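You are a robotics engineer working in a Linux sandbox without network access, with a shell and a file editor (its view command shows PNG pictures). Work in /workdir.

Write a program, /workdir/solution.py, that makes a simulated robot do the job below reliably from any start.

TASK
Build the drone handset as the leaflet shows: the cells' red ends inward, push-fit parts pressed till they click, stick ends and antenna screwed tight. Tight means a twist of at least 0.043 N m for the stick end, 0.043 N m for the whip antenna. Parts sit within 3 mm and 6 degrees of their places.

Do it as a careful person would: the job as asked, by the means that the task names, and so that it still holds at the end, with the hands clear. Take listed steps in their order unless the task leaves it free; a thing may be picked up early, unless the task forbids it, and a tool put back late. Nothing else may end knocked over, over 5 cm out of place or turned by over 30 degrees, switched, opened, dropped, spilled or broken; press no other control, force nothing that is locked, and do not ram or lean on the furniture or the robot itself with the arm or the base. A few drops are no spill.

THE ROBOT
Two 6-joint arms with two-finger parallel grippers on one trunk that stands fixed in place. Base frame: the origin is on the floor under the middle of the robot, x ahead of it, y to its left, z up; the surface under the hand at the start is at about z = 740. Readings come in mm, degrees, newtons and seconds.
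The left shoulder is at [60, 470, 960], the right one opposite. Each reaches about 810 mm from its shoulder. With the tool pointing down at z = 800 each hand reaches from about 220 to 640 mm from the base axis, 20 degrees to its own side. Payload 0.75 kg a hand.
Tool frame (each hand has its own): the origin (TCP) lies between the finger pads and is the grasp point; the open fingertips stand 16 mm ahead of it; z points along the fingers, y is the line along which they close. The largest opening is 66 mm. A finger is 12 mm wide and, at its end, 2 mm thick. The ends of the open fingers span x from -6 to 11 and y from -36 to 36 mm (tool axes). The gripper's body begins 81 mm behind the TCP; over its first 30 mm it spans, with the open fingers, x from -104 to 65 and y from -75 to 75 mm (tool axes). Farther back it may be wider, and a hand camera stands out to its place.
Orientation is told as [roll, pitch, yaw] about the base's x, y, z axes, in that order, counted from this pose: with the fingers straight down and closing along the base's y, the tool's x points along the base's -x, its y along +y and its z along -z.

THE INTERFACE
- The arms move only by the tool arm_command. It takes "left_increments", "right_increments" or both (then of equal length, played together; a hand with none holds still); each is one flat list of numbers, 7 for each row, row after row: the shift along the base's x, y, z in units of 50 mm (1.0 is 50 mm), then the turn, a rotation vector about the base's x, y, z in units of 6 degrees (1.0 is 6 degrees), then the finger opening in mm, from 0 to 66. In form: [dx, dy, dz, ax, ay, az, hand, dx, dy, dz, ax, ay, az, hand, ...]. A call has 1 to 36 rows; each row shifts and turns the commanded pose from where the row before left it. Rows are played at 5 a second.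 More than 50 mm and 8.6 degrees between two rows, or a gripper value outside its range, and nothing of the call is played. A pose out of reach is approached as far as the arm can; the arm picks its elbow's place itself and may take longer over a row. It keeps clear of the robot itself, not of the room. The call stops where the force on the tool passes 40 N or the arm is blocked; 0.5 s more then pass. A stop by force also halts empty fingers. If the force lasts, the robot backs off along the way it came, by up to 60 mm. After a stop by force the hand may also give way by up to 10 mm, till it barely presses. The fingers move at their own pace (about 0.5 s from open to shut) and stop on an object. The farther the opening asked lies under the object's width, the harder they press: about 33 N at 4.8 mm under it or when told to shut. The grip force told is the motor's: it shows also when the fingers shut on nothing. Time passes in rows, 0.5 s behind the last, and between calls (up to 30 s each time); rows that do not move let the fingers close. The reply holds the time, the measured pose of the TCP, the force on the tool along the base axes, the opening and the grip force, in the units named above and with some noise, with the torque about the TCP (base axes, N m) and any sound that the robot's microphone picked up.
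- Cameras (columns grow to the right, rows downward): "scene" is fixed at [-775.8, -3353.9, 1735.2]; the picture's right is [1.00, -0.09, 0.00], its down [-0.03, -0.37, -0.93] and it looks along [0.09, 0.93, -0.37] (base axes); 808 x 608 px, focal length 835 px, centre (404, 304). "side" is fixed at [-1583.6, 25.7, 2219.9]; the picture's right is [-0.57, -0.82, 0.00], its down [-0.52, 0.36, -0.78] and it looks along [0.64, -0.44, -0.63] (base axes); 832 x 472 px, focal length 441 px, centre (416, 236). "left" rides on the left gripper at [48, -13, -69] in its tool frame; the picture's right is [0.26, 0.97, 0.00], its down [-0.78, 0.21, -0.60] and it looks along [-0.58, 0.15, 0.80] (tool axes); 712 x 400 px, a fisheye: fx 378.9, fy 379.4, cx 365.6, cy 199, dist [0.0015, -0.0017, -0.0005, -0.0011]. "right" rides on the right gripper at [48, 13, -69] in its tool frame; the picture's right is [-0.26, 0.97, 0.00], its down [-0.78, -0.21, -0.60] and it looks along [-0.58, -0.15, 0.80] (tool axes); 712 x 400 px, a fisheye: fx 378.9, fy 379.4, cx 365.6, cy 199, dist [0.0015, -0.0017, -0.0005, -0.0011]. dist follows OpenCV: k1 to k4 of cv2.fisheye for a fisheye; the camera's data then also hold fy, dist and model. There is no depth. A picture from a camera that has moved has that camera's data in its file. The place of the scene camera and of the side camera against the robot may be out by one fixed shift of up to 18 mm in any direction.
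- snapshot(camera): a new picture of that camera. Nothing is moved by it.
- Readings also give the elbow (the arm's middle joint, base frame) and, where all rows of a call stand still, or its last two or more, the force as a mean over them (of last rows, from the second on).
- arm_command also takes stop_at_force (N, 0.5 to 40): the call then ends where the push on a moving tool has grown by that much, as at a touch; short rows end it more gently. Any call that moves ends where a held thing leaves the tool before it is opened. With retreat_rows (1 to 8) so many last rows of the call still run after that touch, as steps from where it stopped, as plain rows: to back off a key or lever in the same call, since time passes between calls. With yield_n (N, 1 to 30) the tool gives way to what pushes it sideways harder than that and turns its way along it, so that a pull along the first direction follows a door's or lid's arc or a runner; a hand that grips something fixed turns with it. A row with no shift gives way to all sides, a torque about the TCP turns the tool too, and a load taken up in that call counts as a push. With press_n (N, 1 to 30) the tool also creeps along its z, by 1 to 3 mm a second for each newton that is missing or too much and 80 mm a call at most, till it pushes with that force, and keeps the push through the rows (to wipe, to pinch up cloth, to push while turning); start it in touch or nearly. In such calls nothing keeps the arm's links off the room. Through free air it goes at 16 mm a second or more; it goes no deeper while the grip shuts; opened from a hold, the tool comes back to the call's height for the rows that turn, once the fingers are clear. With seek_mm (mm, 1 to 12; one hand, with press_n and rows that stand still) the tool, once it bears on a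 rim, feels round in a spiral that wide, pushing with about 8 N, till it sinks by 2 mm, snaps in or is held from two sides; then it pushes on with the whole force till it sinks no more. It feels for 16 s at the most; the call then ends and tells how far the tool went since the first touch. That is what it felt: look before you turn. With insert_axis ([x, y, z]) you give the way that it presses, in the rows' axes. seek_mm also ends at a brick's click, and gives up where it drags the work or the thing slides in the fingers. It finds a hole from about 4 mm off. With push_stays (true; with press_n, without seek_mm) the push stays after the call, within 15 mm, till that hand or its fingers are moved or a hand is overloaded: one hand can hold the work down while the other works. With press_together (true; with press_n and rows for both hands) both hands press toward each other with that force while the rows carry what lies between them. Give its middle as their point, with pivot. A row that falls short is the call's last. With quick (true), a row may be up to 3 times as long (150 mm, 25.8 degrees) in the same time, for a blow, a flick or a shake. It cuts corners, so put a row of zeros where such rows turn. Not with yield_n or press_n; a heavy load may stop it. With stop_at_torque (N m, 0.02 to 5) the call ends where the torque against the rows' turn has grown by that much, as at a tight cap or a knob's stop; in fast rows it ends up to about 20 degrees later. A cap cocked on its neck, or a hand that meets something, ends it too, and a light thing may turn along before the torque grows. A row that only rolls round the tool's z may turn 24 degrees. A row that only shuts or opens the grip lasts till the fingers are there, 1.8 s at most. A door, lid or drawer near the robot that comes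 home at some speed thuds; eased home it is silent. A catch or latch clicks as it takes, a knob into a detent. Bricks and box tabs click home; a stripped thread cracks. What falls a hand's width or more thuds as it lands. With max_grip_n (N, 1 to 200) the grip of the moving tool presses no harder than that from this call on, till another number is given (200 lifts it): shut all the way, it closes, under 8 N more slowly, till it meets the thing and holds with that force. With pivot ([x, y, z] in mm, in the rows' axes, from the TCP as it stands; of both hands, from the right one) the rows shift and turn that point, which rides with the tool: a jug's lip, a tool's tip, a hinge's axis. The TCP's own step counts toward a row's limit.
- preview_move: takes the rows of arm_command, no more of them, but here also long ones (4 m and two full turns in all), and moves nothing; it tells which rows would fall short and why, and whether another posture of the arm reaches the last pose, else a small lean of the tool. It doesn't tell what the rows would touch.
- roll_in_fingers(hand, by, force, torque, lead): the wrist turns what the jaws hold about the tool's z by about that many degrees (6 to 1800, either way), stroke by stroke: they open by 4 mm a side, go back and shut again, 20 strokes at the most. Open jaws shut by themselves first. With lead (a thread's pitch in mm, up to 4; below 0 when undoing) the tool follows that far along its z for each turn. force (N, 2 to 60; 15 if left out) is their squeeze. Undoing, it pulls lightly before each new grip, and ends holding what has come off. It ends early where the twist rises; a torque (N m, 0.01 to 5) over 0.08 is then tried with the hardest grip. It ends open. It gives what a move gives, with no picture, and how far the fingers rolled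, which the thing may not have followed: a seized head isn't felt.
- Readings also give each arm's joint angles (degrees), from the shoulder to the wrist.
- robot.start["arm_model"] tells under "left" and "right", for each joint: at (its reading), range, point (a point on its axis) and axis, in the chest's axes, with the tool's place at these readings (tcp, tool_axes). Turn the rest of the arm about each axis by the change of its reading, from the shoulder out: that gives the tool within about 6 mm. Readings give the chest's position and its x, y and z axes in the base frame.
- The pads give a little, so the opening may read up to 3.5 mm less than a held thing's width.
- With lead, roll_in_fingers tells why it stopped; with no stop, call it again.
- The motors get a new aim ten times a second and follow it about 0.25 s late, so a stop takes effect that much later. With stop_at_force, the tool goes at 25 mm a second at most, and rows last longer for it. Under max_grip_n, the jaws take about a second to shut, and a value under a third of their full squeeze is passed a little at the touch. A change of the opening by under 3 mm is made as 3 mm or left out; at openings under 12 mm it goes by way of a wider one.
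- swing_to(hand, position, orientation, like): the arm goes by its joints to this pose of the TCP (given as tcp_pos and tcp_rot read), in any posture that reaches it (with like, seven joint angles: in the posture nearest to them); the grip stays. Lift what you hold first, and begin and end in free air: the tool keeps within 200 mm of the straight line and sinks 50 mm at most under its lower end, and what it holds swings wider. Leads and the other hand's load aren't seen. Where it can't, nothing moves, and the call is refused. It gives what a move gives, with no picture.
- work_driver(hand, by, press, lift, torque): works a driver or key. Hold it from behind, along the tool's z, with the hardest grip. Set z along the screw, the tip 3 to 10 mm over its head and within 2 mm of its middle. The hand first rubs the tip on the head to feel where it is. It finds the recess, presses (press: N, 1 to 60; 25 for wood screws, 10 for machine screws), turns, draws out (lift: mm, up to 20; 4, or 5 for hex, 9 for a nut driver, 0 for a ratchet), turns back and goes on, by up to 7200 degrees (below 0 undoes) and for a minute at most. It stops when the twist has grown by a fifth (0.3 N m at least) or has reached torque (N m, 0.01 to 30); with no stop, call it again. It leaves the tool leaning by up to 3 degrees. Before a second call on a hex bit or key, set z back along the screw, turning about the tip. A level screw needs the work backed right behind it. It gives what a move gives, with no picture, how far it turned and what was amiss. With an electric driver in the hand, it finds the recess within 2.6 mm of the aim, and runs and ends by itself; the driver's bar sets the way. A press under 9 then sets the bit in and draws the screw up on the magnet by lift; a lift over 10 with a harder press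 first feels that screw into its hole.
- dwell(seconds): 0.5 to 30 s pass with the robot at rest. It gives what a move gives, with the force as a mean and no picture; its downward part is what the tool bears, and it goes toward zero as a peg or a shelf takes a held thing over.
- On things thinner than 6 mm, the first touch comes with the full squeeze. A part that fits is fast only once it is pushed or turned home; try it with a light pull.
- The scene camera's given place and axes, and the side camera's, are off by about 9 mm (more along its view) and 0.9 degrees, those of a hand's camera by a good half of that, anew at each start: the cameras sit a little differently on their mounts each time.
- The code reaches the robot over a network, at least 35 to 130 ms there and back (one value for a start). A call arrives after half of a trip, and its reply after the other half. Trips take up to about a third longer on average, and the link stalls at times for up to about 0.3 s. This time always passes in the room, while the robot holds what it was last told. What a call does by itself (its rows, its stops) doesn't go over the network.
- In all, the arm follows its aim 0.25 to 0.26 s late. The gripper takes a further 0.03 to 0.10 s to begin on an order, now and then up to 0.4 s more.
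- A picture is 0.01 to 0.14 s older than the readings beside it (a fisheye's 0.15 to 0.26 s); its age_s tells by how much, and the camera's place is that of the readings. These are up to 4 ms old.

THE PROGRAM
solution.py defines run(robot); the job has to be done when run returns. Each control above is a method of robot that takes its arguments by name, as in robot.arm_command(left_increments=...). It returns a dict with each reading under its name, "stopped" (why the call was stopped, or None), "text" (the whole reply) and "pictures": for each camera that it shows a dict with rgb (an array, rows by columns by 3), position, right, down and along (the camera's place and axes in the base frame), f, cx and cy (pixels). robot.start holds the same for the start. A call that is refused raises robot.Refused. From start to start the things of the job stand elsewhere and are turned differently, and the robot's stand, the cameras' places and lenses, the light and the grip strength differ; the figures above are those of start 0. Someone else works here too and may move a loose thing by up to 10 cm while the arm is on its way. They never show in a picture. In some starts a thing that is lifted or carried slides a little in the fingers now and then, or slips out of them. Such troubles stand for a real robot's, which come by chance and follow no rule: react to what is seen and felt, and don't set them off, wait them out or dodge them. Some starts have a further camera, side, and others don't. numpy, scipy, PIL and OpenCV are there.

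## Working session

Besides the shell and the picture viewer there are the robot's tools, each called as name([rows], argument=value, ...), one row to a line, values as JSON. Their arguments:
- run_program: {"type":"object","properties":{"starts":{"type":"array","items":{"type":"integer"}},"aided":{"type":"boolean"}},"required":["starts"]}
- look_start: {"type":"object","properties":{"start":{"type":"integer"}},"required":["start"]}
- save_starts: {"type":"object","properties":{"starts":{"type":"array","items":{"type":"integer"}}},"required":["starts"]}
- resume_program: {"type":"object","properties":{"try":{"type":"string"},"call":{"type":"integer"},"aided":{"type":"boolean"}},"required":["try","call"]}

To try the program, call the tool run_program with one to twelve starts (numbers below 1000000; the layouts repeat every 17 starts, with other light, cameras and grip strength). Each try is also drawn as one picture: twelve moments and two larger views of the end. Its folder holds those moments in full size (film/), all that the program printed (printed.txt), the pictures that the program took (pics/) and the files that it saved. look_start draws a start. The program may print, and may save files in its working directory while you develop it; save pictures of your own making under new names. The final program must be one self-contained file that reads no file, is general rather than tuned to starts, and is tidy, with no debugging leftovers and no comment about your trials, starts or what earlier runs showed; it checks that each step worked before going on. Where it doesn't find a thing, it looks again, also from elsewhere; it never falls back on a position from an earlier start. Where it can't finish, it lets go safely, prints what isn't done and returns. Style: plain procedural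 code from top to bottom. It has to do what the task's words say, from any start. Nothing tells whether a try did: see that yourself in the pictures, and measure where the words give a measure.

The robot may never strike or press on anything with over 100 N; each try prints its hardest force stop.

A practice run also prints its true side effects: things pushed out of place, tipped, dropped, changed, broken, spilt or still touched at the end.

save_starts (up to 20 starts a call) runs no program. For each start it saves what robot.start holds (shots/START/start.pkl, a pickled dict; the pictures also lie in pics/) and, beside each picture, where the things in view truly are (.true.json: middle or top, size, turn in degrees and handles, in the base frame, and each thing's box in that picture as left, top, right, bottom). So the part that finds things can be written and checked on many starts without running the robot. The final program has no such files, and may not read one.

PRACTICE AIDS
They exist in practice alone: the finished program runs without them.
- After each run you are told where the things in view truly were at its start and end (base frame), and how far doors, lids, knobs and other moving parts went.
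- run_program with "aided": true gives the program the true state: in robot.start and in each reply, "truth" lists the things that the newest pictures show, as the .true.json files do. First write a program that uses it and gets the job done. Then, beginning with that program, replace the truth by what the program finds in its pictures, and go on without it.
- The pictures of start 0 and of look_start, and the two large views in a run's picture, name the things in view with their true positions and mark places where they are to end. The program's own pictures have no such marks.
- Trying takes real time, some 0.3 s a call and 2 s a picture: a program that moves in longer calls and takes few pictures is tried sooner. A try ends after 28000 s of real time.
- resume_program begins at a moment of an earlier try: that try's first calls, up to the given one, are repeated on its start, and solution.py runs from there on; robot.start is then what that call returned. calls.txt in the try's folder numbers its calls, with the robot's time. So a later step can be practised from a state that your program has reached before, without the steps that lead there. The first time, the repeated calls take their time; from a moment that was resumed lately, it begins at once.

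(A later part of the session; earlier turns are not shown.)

```bash
cd /workdir; ls runs/048_start217/pics/*.png | xargs -n1 basename | tr '\n' ' ' | sed 's/.png//g'; echo; grep -n "speaker\|'cell'\|\"cell\"" solution.py | head -40; sed -n 1,5p runs/048_start217/calls.txt | cut -c1-200
```

```text
000_left 000_right 000_scene 000_side 004_left 007_left 009_right 012_right 016_right 019_right 021_right 024_right 026_right 029_right 031_right 033_right 036_right 038_right 040_right 043_right 047_left 049_left 051_left 054_left 056_left 058_left 061_left 063_left 065_left 068_left 070_left 072_left 075_left 077_left 079_left 082_left 084_left 087_left 089_left 092_left 094_left 097_left 099_left 1002_left 1007_left 1009_left 1011_left 1023_left 1025_left 1027_left 1029_left 102_left 1035_left 1045_left 104_left 1051_left 1053_left 1055_left 1060_left 107_left 109_left 113_right 116_right 118_right 1196_left 1198_left 1200_left 1202_left 1207_left 1215_left 1217_left 1220_left 1222_left 1227_left 122_left 1236_left 1241_left 1243_left 1245_left 1250_left 125_left 127_left 129_left 131_left 134_left 1383_left 1385_left 1387_left 1390_right 1397_right 1406_left 140_left 1412_left 1414_left 1416_left 1420_left 1425_left 143_left 146_left 157_left 159_left 161_left 164_left 166_left 175_left 184_left 191_left 193_left 195_left 200_left 211_left 213_left 215_left 218_right 221_right 223_right 225_right 228_right 230_right 232_right 236_left 238_left 240_left 243_right 251_right 261_left 268_left 270_left 272_left 304_left 307_left 311_left 313_left 317_left 320_left 347_left 350_left 361_left 363_left 365_left 368_right 378_right 388_left 396_left 398_left 400_left 412_left 417_left 420_left 422_left 434_left 436_left 441_left 443_left 445_left 450_left 452_left 461_left 463_left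 469_left 471_left 473_left 482_left 484_left 486_left 488_left 491_left 493_left 495_left 497_left 499_left 501_left 503_left 505_left 507_left 510_left 513_left 516_left 518_left 522_left 524_left 526_left 528_left 530_left 532_left 534_left 536_left 538_left 540_left 542_left 544_left 547_left 550_left 552_left 555_left 557_left 561_left 563_left 565_left 567_left 569_left 571_left 573_left 575_left 577_left 579_left 581_left 583_left 585_left 587_left 591_left 601_left 603_left 605_left 607_left 612_left 615_left 617_left 621_left 625_left 627_left 629_left 637_left 639_left 641_left 644_left 646_left 652_left 662_left 667_left 669_left 672_left 677_left 689_right 691_right 693_right 695_right 703_right 713_left 715_left 717_left 719_left 725_left 734_left 739_left 741_left 744_left 751_left 767_left 769_left 771_left 773_left 779_left 788_left 790_left 792_left 794_left 801_left 810_left 816_left 818_left 821_left 828_left 837_right 839_right 841_right 843_right 851_right 860_left 862_left 864_left 866_left 872_left 880_left 885_left 888_left 890_left 896_left 904_left 909_left 911_left 913_left 917_left 925_left 927_left 932_left 934_left 936_left 948_left 950_left 952_left 959_left 961_left 963_left 969_left 980_left 985_left 987_left 990_left 
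333:    "cell": moved([rod(0, 0, 8.6, -32.2, 20.4, (0.15, 0.6, 0.28)), rod(0, 0, 8.6, 20.4, 32.1, RED)],
335:    "speaker": [rod(0, 0, 13, 0, 10.9, STEEL), rod(0, 0, 11.4, 10.9, 11, BLACK)],
374:    "cell": describe("green", 950, 1, (0, 0, 9), (None, 17.6), 4, spare=[((x, 0, 9), Y, 17.6) for x in (-16, 16)]),
375:    "speaker": describe("dark", 420, 0, (0, 0, 6), (26, 26), 5),
399:          seat("cell", 53, -48, 11, 14, yaw=180), seat("cell", -53, -48, 11, 14),
400:          seat("speaker", 0, -50, FLOOR, 4)]
1076:    if part.kind == "cell" or (KINDS[part.kind].symmetry == 0 and abs(part.pose[2, 2]) < 0.7):
1077:        axis, top, middle = (X, Z, 9 * Z) if part.kind == "cell" else (Z, X, 0 * Z)
1457:    if kind == "cell":
1 0.8 s swing_to
2 1.6 s swing_to
3 2.9 s arm_command
4 3.0 s snapshot
5 7.1 s arm_command
```

View /workdir/runs/048_start217/film.png

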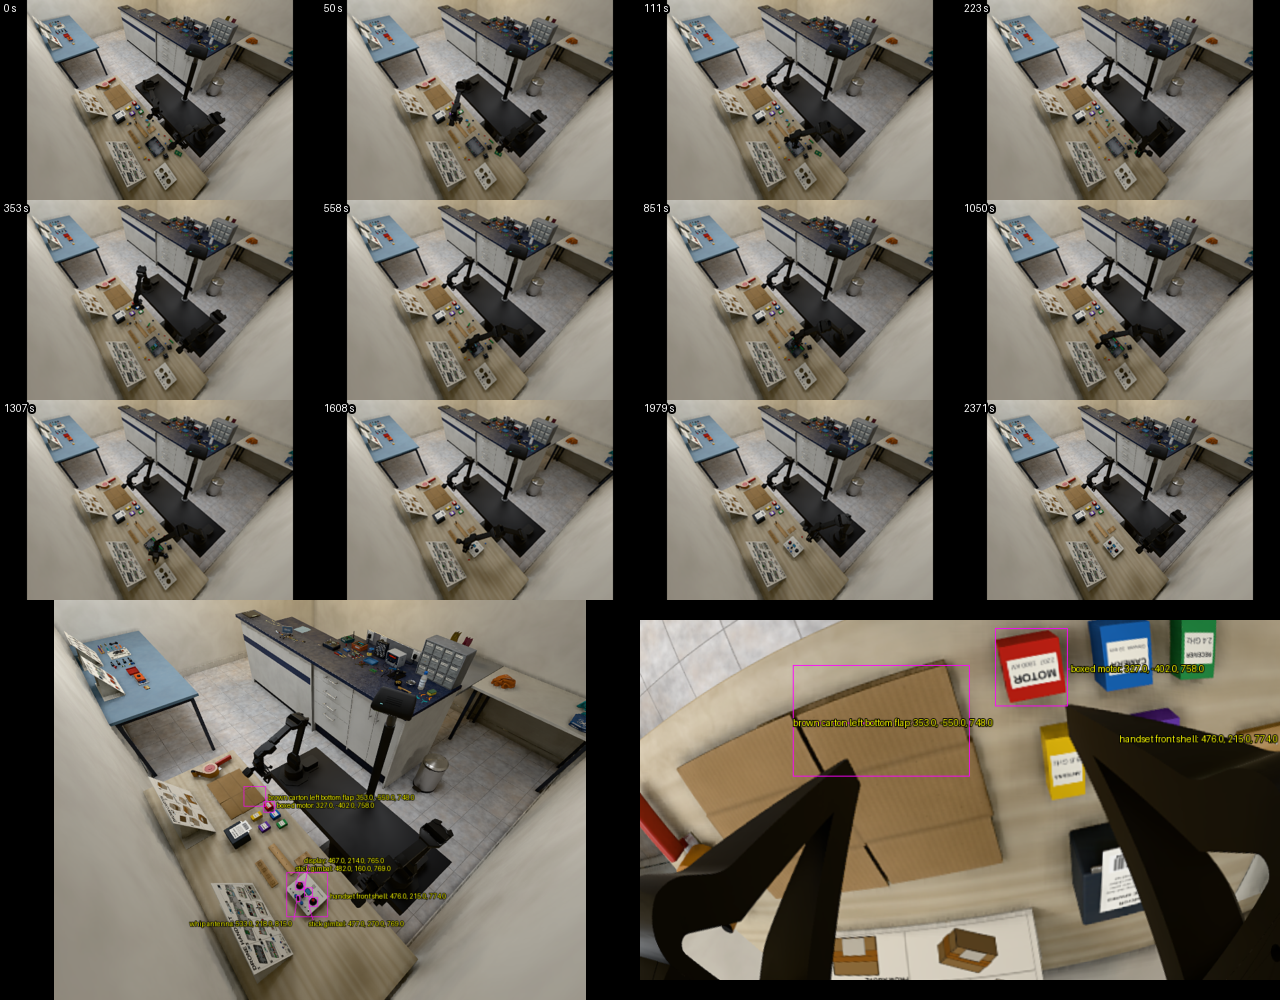

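```bash
cd /workdir; cat > /tmp/sel.py <<'E'
import glob,cv2,numpy as np,re
for s in range(210,220):
    fs=sorted(glob.glob(f'runs/048_start{s}/pics/*_left.png'),key=lambda f:int(f.split('/')[-1].split('_')[0]))
    out=[]
    for f in fs:
        im=cv2.imread(f);h=cv2.cvtColor(im,cv2.COLOR_BGR2HSV)
        g=((h[...,0]>50)&(h[...,0]<85)&(h[...,1]>110)&(h[...,2]>70)).astype(np.uint8)
        r=(((h[...,0]<8)|(h[...,0]>172))&(h[...,1]>140)&(h[...,2]>80)).astype(np.uint8)
        near=cv2.dilate(g,np.ones((9,9),np.uint8))
        n,l,st,c=cv2.connectedComponentsWithStats(r)
        k=[i for i in range(1,n) if st[i,4]>250 and (near[l==i]).sum()>30]
        if len(k)>=2: out.append(int(f.split('/')[-1].split('_')[0]))
    print(s,out)
E
python3 /tmp/sel.py
```

```text
210 [88, 176, 381, 391, 433, 438, 440, 549, 566, 621, 673, 679]
211 [426, 428, 435, 455, 465, 468, 526, 604, 667, 707, 712]
212 [370, 376, 389, 391, 394, 396, 398, 400, 402, 411, 416, 434, 443, 447, 449, 487, 491, 494, 506, 514, 518, 591, 658, 677, 684, 744]
213 [78, 278, 286, 317, 339, 376, 378, 389, 393, 395, 420, 424, 430, 438, 442, 444, 493, 495, 571, 626]
214 [222, 245, 256, 274, 276, 321, 342, 368, 374, 394, 426, 436, 440, 476, 480, 482, 493, 543, 616, 684, 746]
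215 [389, 395, 399, 412, 416, 500, 547, 597, 644]
216 [424, 429, 431, 433, 444, 485, 487, 614, 636, 640, 729]
217 [445, 450, 452, 461, 473, 482, 484, 486, 488, 491, 493, 495, 497, 499, 501, 505, 510, 518, 526, 530, 532, 536, 538, 542, 544, 550, 552, 557, 561, 565, 571, 573, 575, 581, 591, 621, 637, 639, 641, 662, 713, 734, 790, 860, 885, 917]
218 [426, 438, 455, 466, 491, 497, 504, 521, 565, 569, 651, 721]
219 [402, 404, 415, 463, 470, 514, 651]
```

```bash
cd /workdir; cat > /tmp/mm.py <<'E'
import glob,cv2,numpy as np
sel={210:[438,440],211:[465,468],212:[447,449],213:[442,444],214:[436,440],215:[412,416],216:[444,485],217:[637,641],218:[491,497],219:[415,463]}
ims=[]
for s,ns in sel.items():
    for n in ns:
        im=cv2.imread(f'runs/048_start{s}/pics/{n:03d}_left.png')[::-1,::-1].copy()
        im=cv2.resize(im,None,fx=.68,fy=.68,interpolation=cv2.INTER_AREA)
        cv2.putText(im,f'{s}:{n}',(5,20),0,.6,(0,255,255),2);ims.append(im)
cv2.imwrite('/tmp/m.jpg',np.vstack([np.hstack(ims[k:k+4]) for k in range(0,20,4)]),[1,92])
E
python3 /tmp/mm.py
```

```text
(no output)
```

View /tmp/m.jpg

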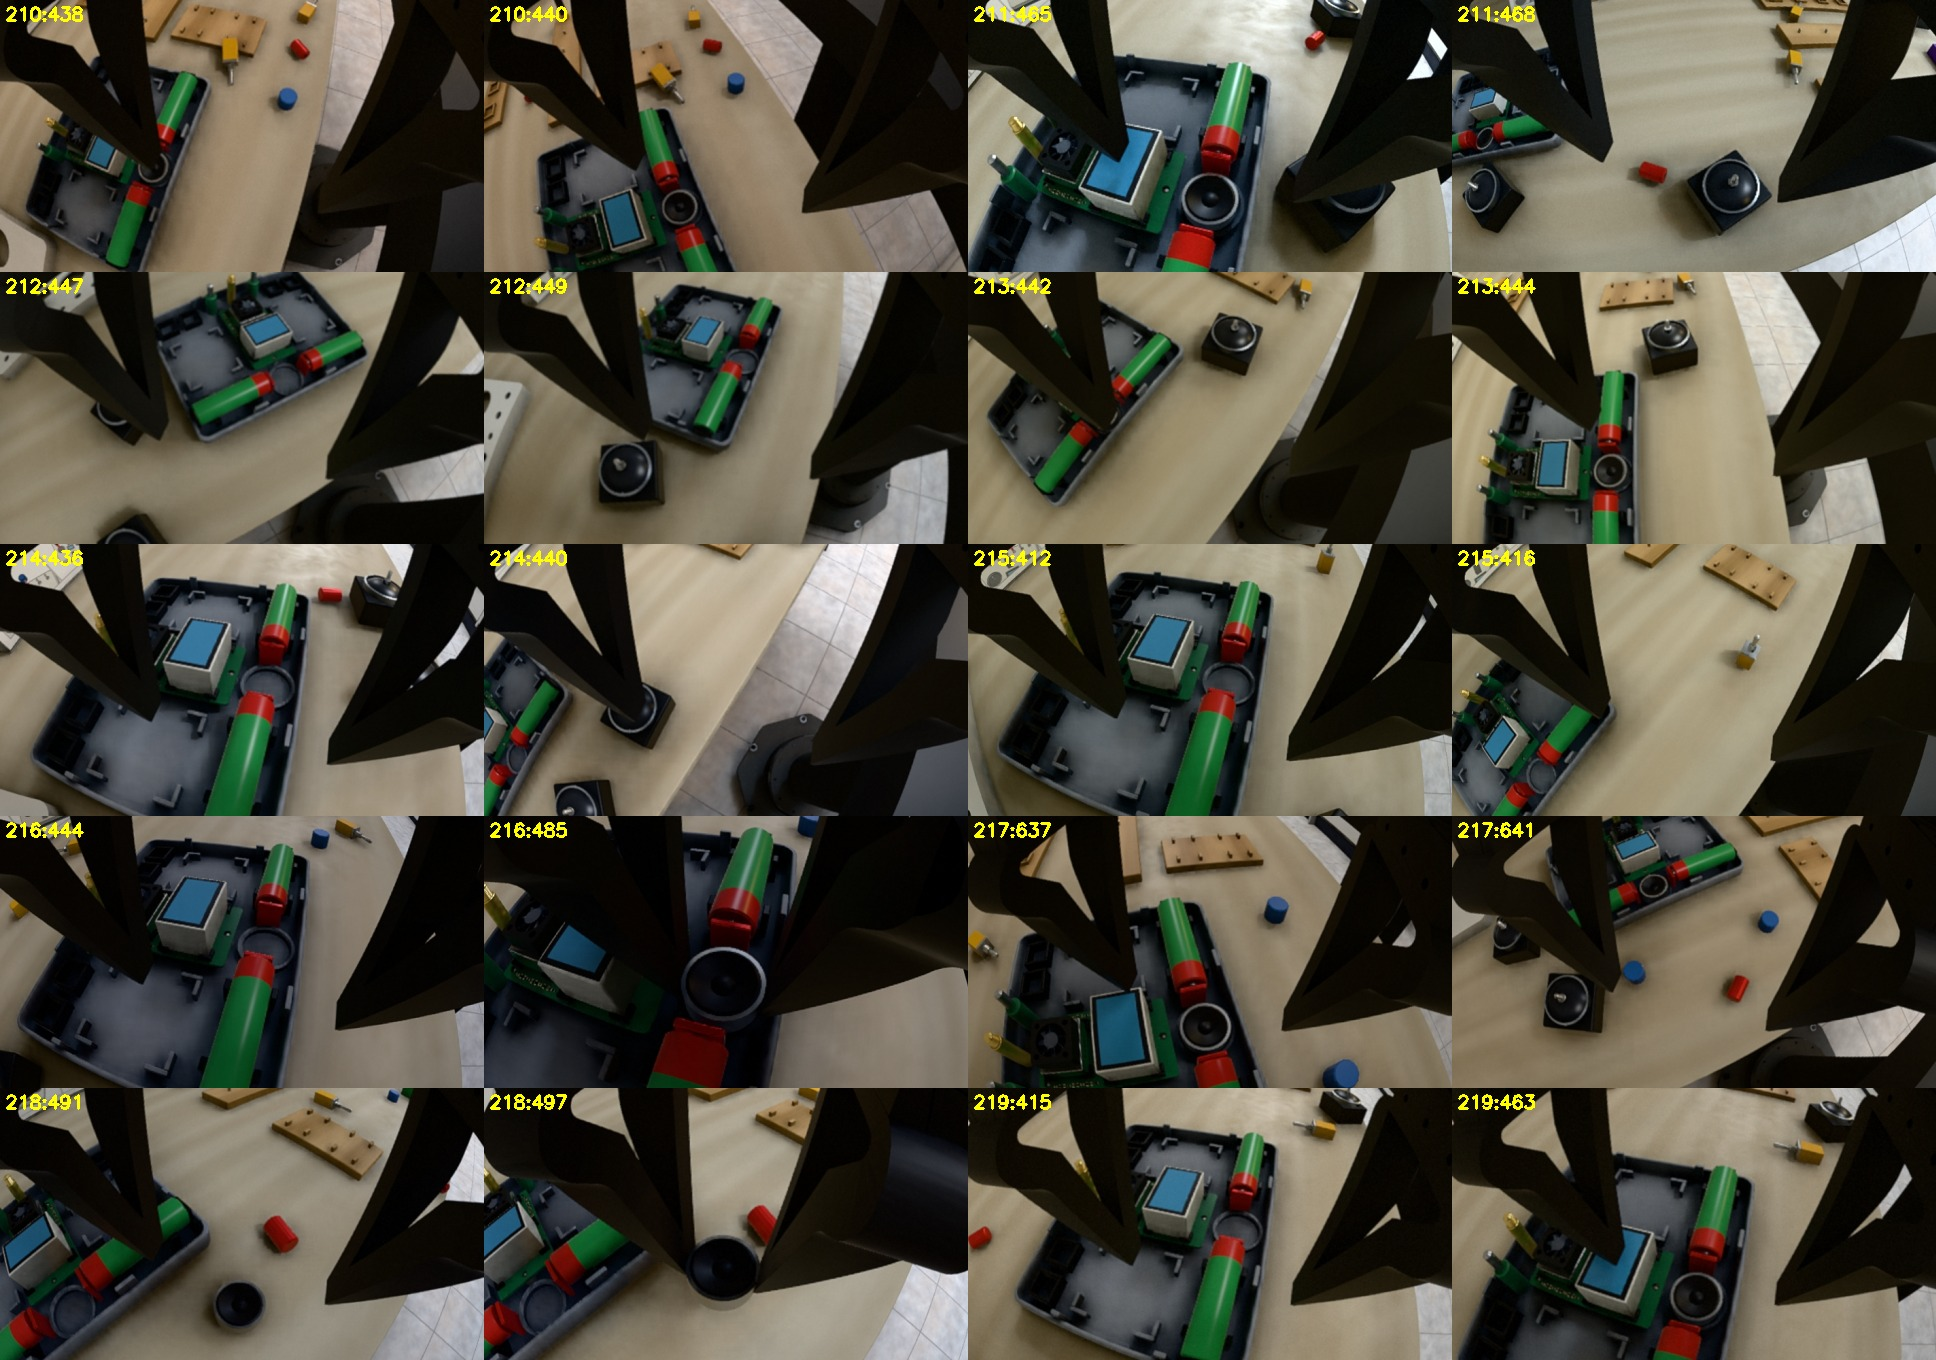

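```bash
cd /workdir; cat > /tmp/mm.py <<'E'
import glob,cv2,numpy as np
sel={214:[493,543,616,684],215:[500,547,597,644],216:[487,614,636,640],218:[521,565,569,651]}
ims=[]
for s,ns in sel.items():
    for n in ns:
        im=cv2.imread(f'runs/048_start{s}/pics/{n:03d}_left.png')[::-1,::-1].copy()
        im=cv2.resize(im,None,fx=.68,fy=.68,interpolation=cv2.INTER_AREA)
        cv2.putText(im,f'{s}:{n}',(5,20),0,.6,(0,255,255),2);ims.append(im)
cv2.imwrite('/tmp/m.jpg',np.vstack([np.hstack(ims[k:k+4]) for k in range(0,16,4)]),[1,92])
E
python3 /tmp/mm.py; for s in 210 211 212 213 214 215 216 217 218 219; do cmp solution.py runs/048_start$s/solution.py; done; echo compared
```

```text
compared
```

View /tmp/m.jpg

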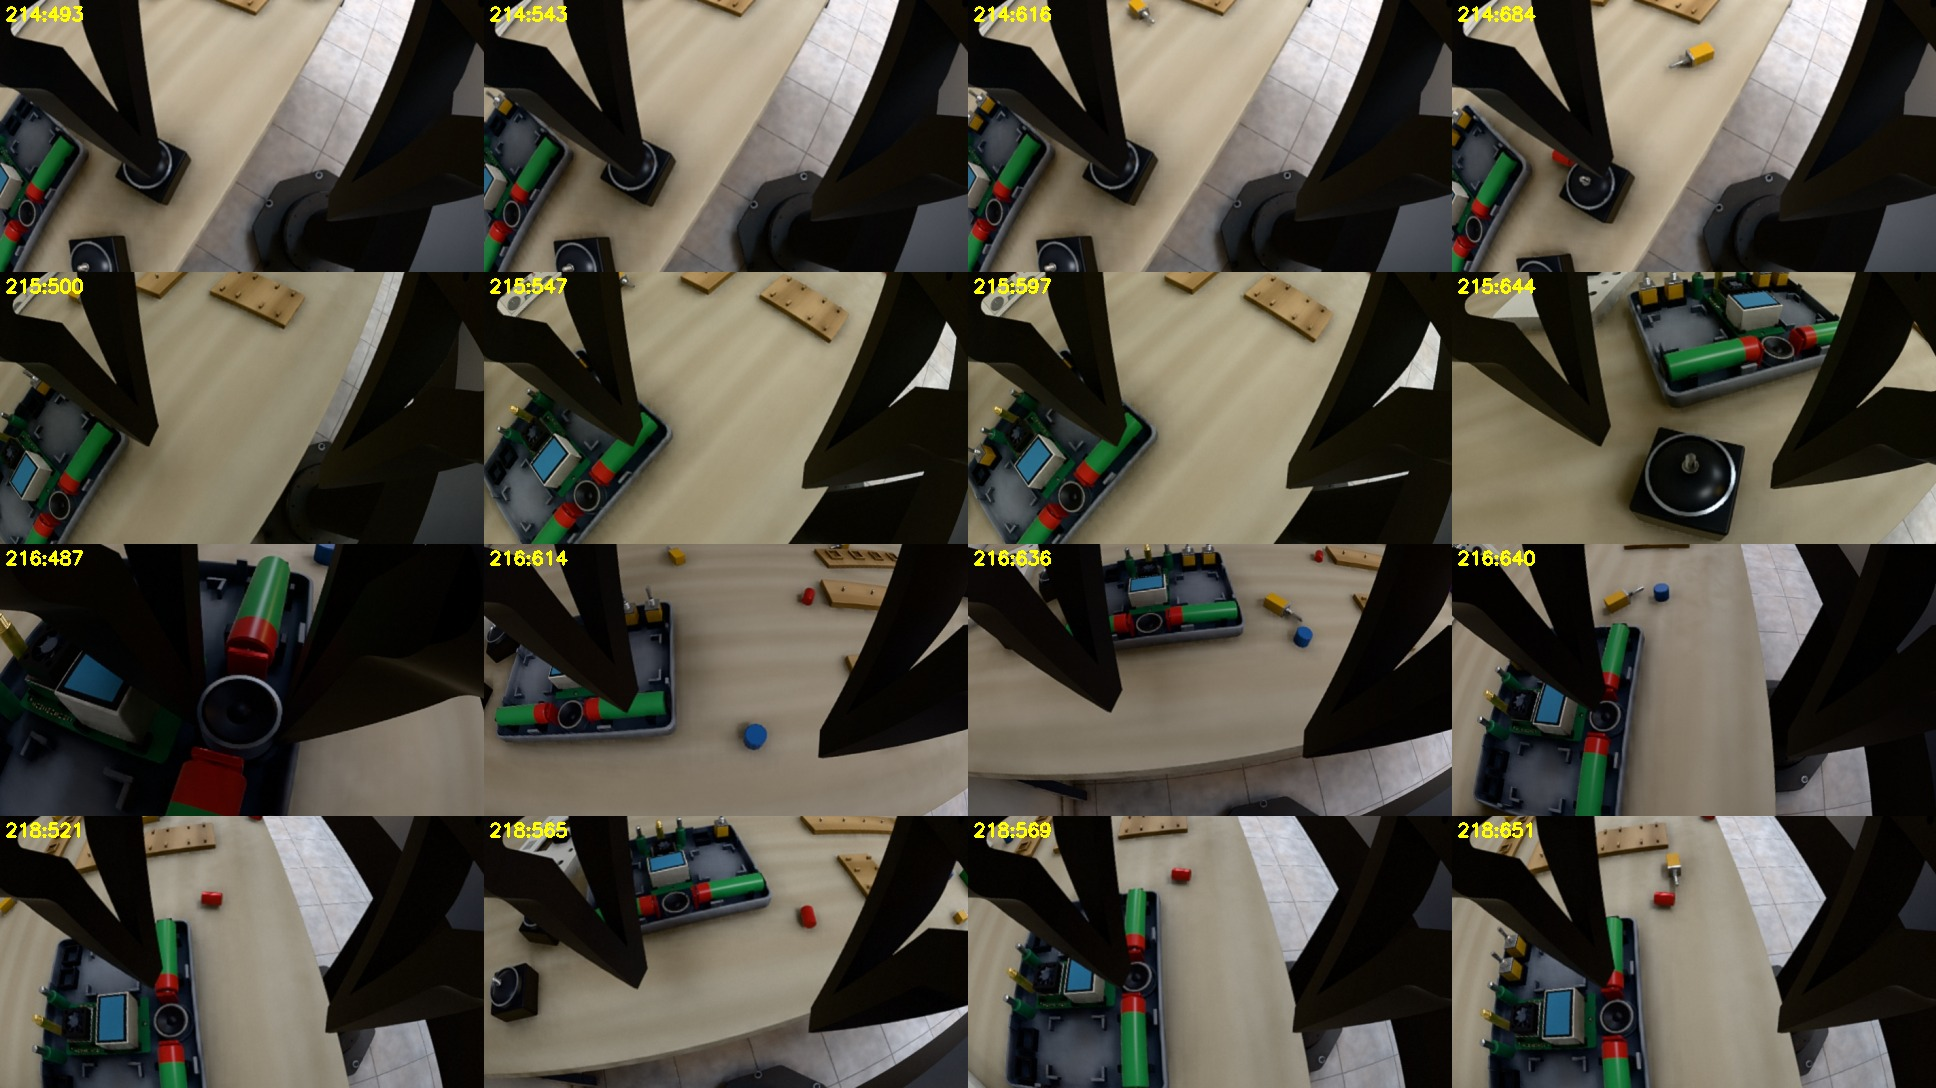

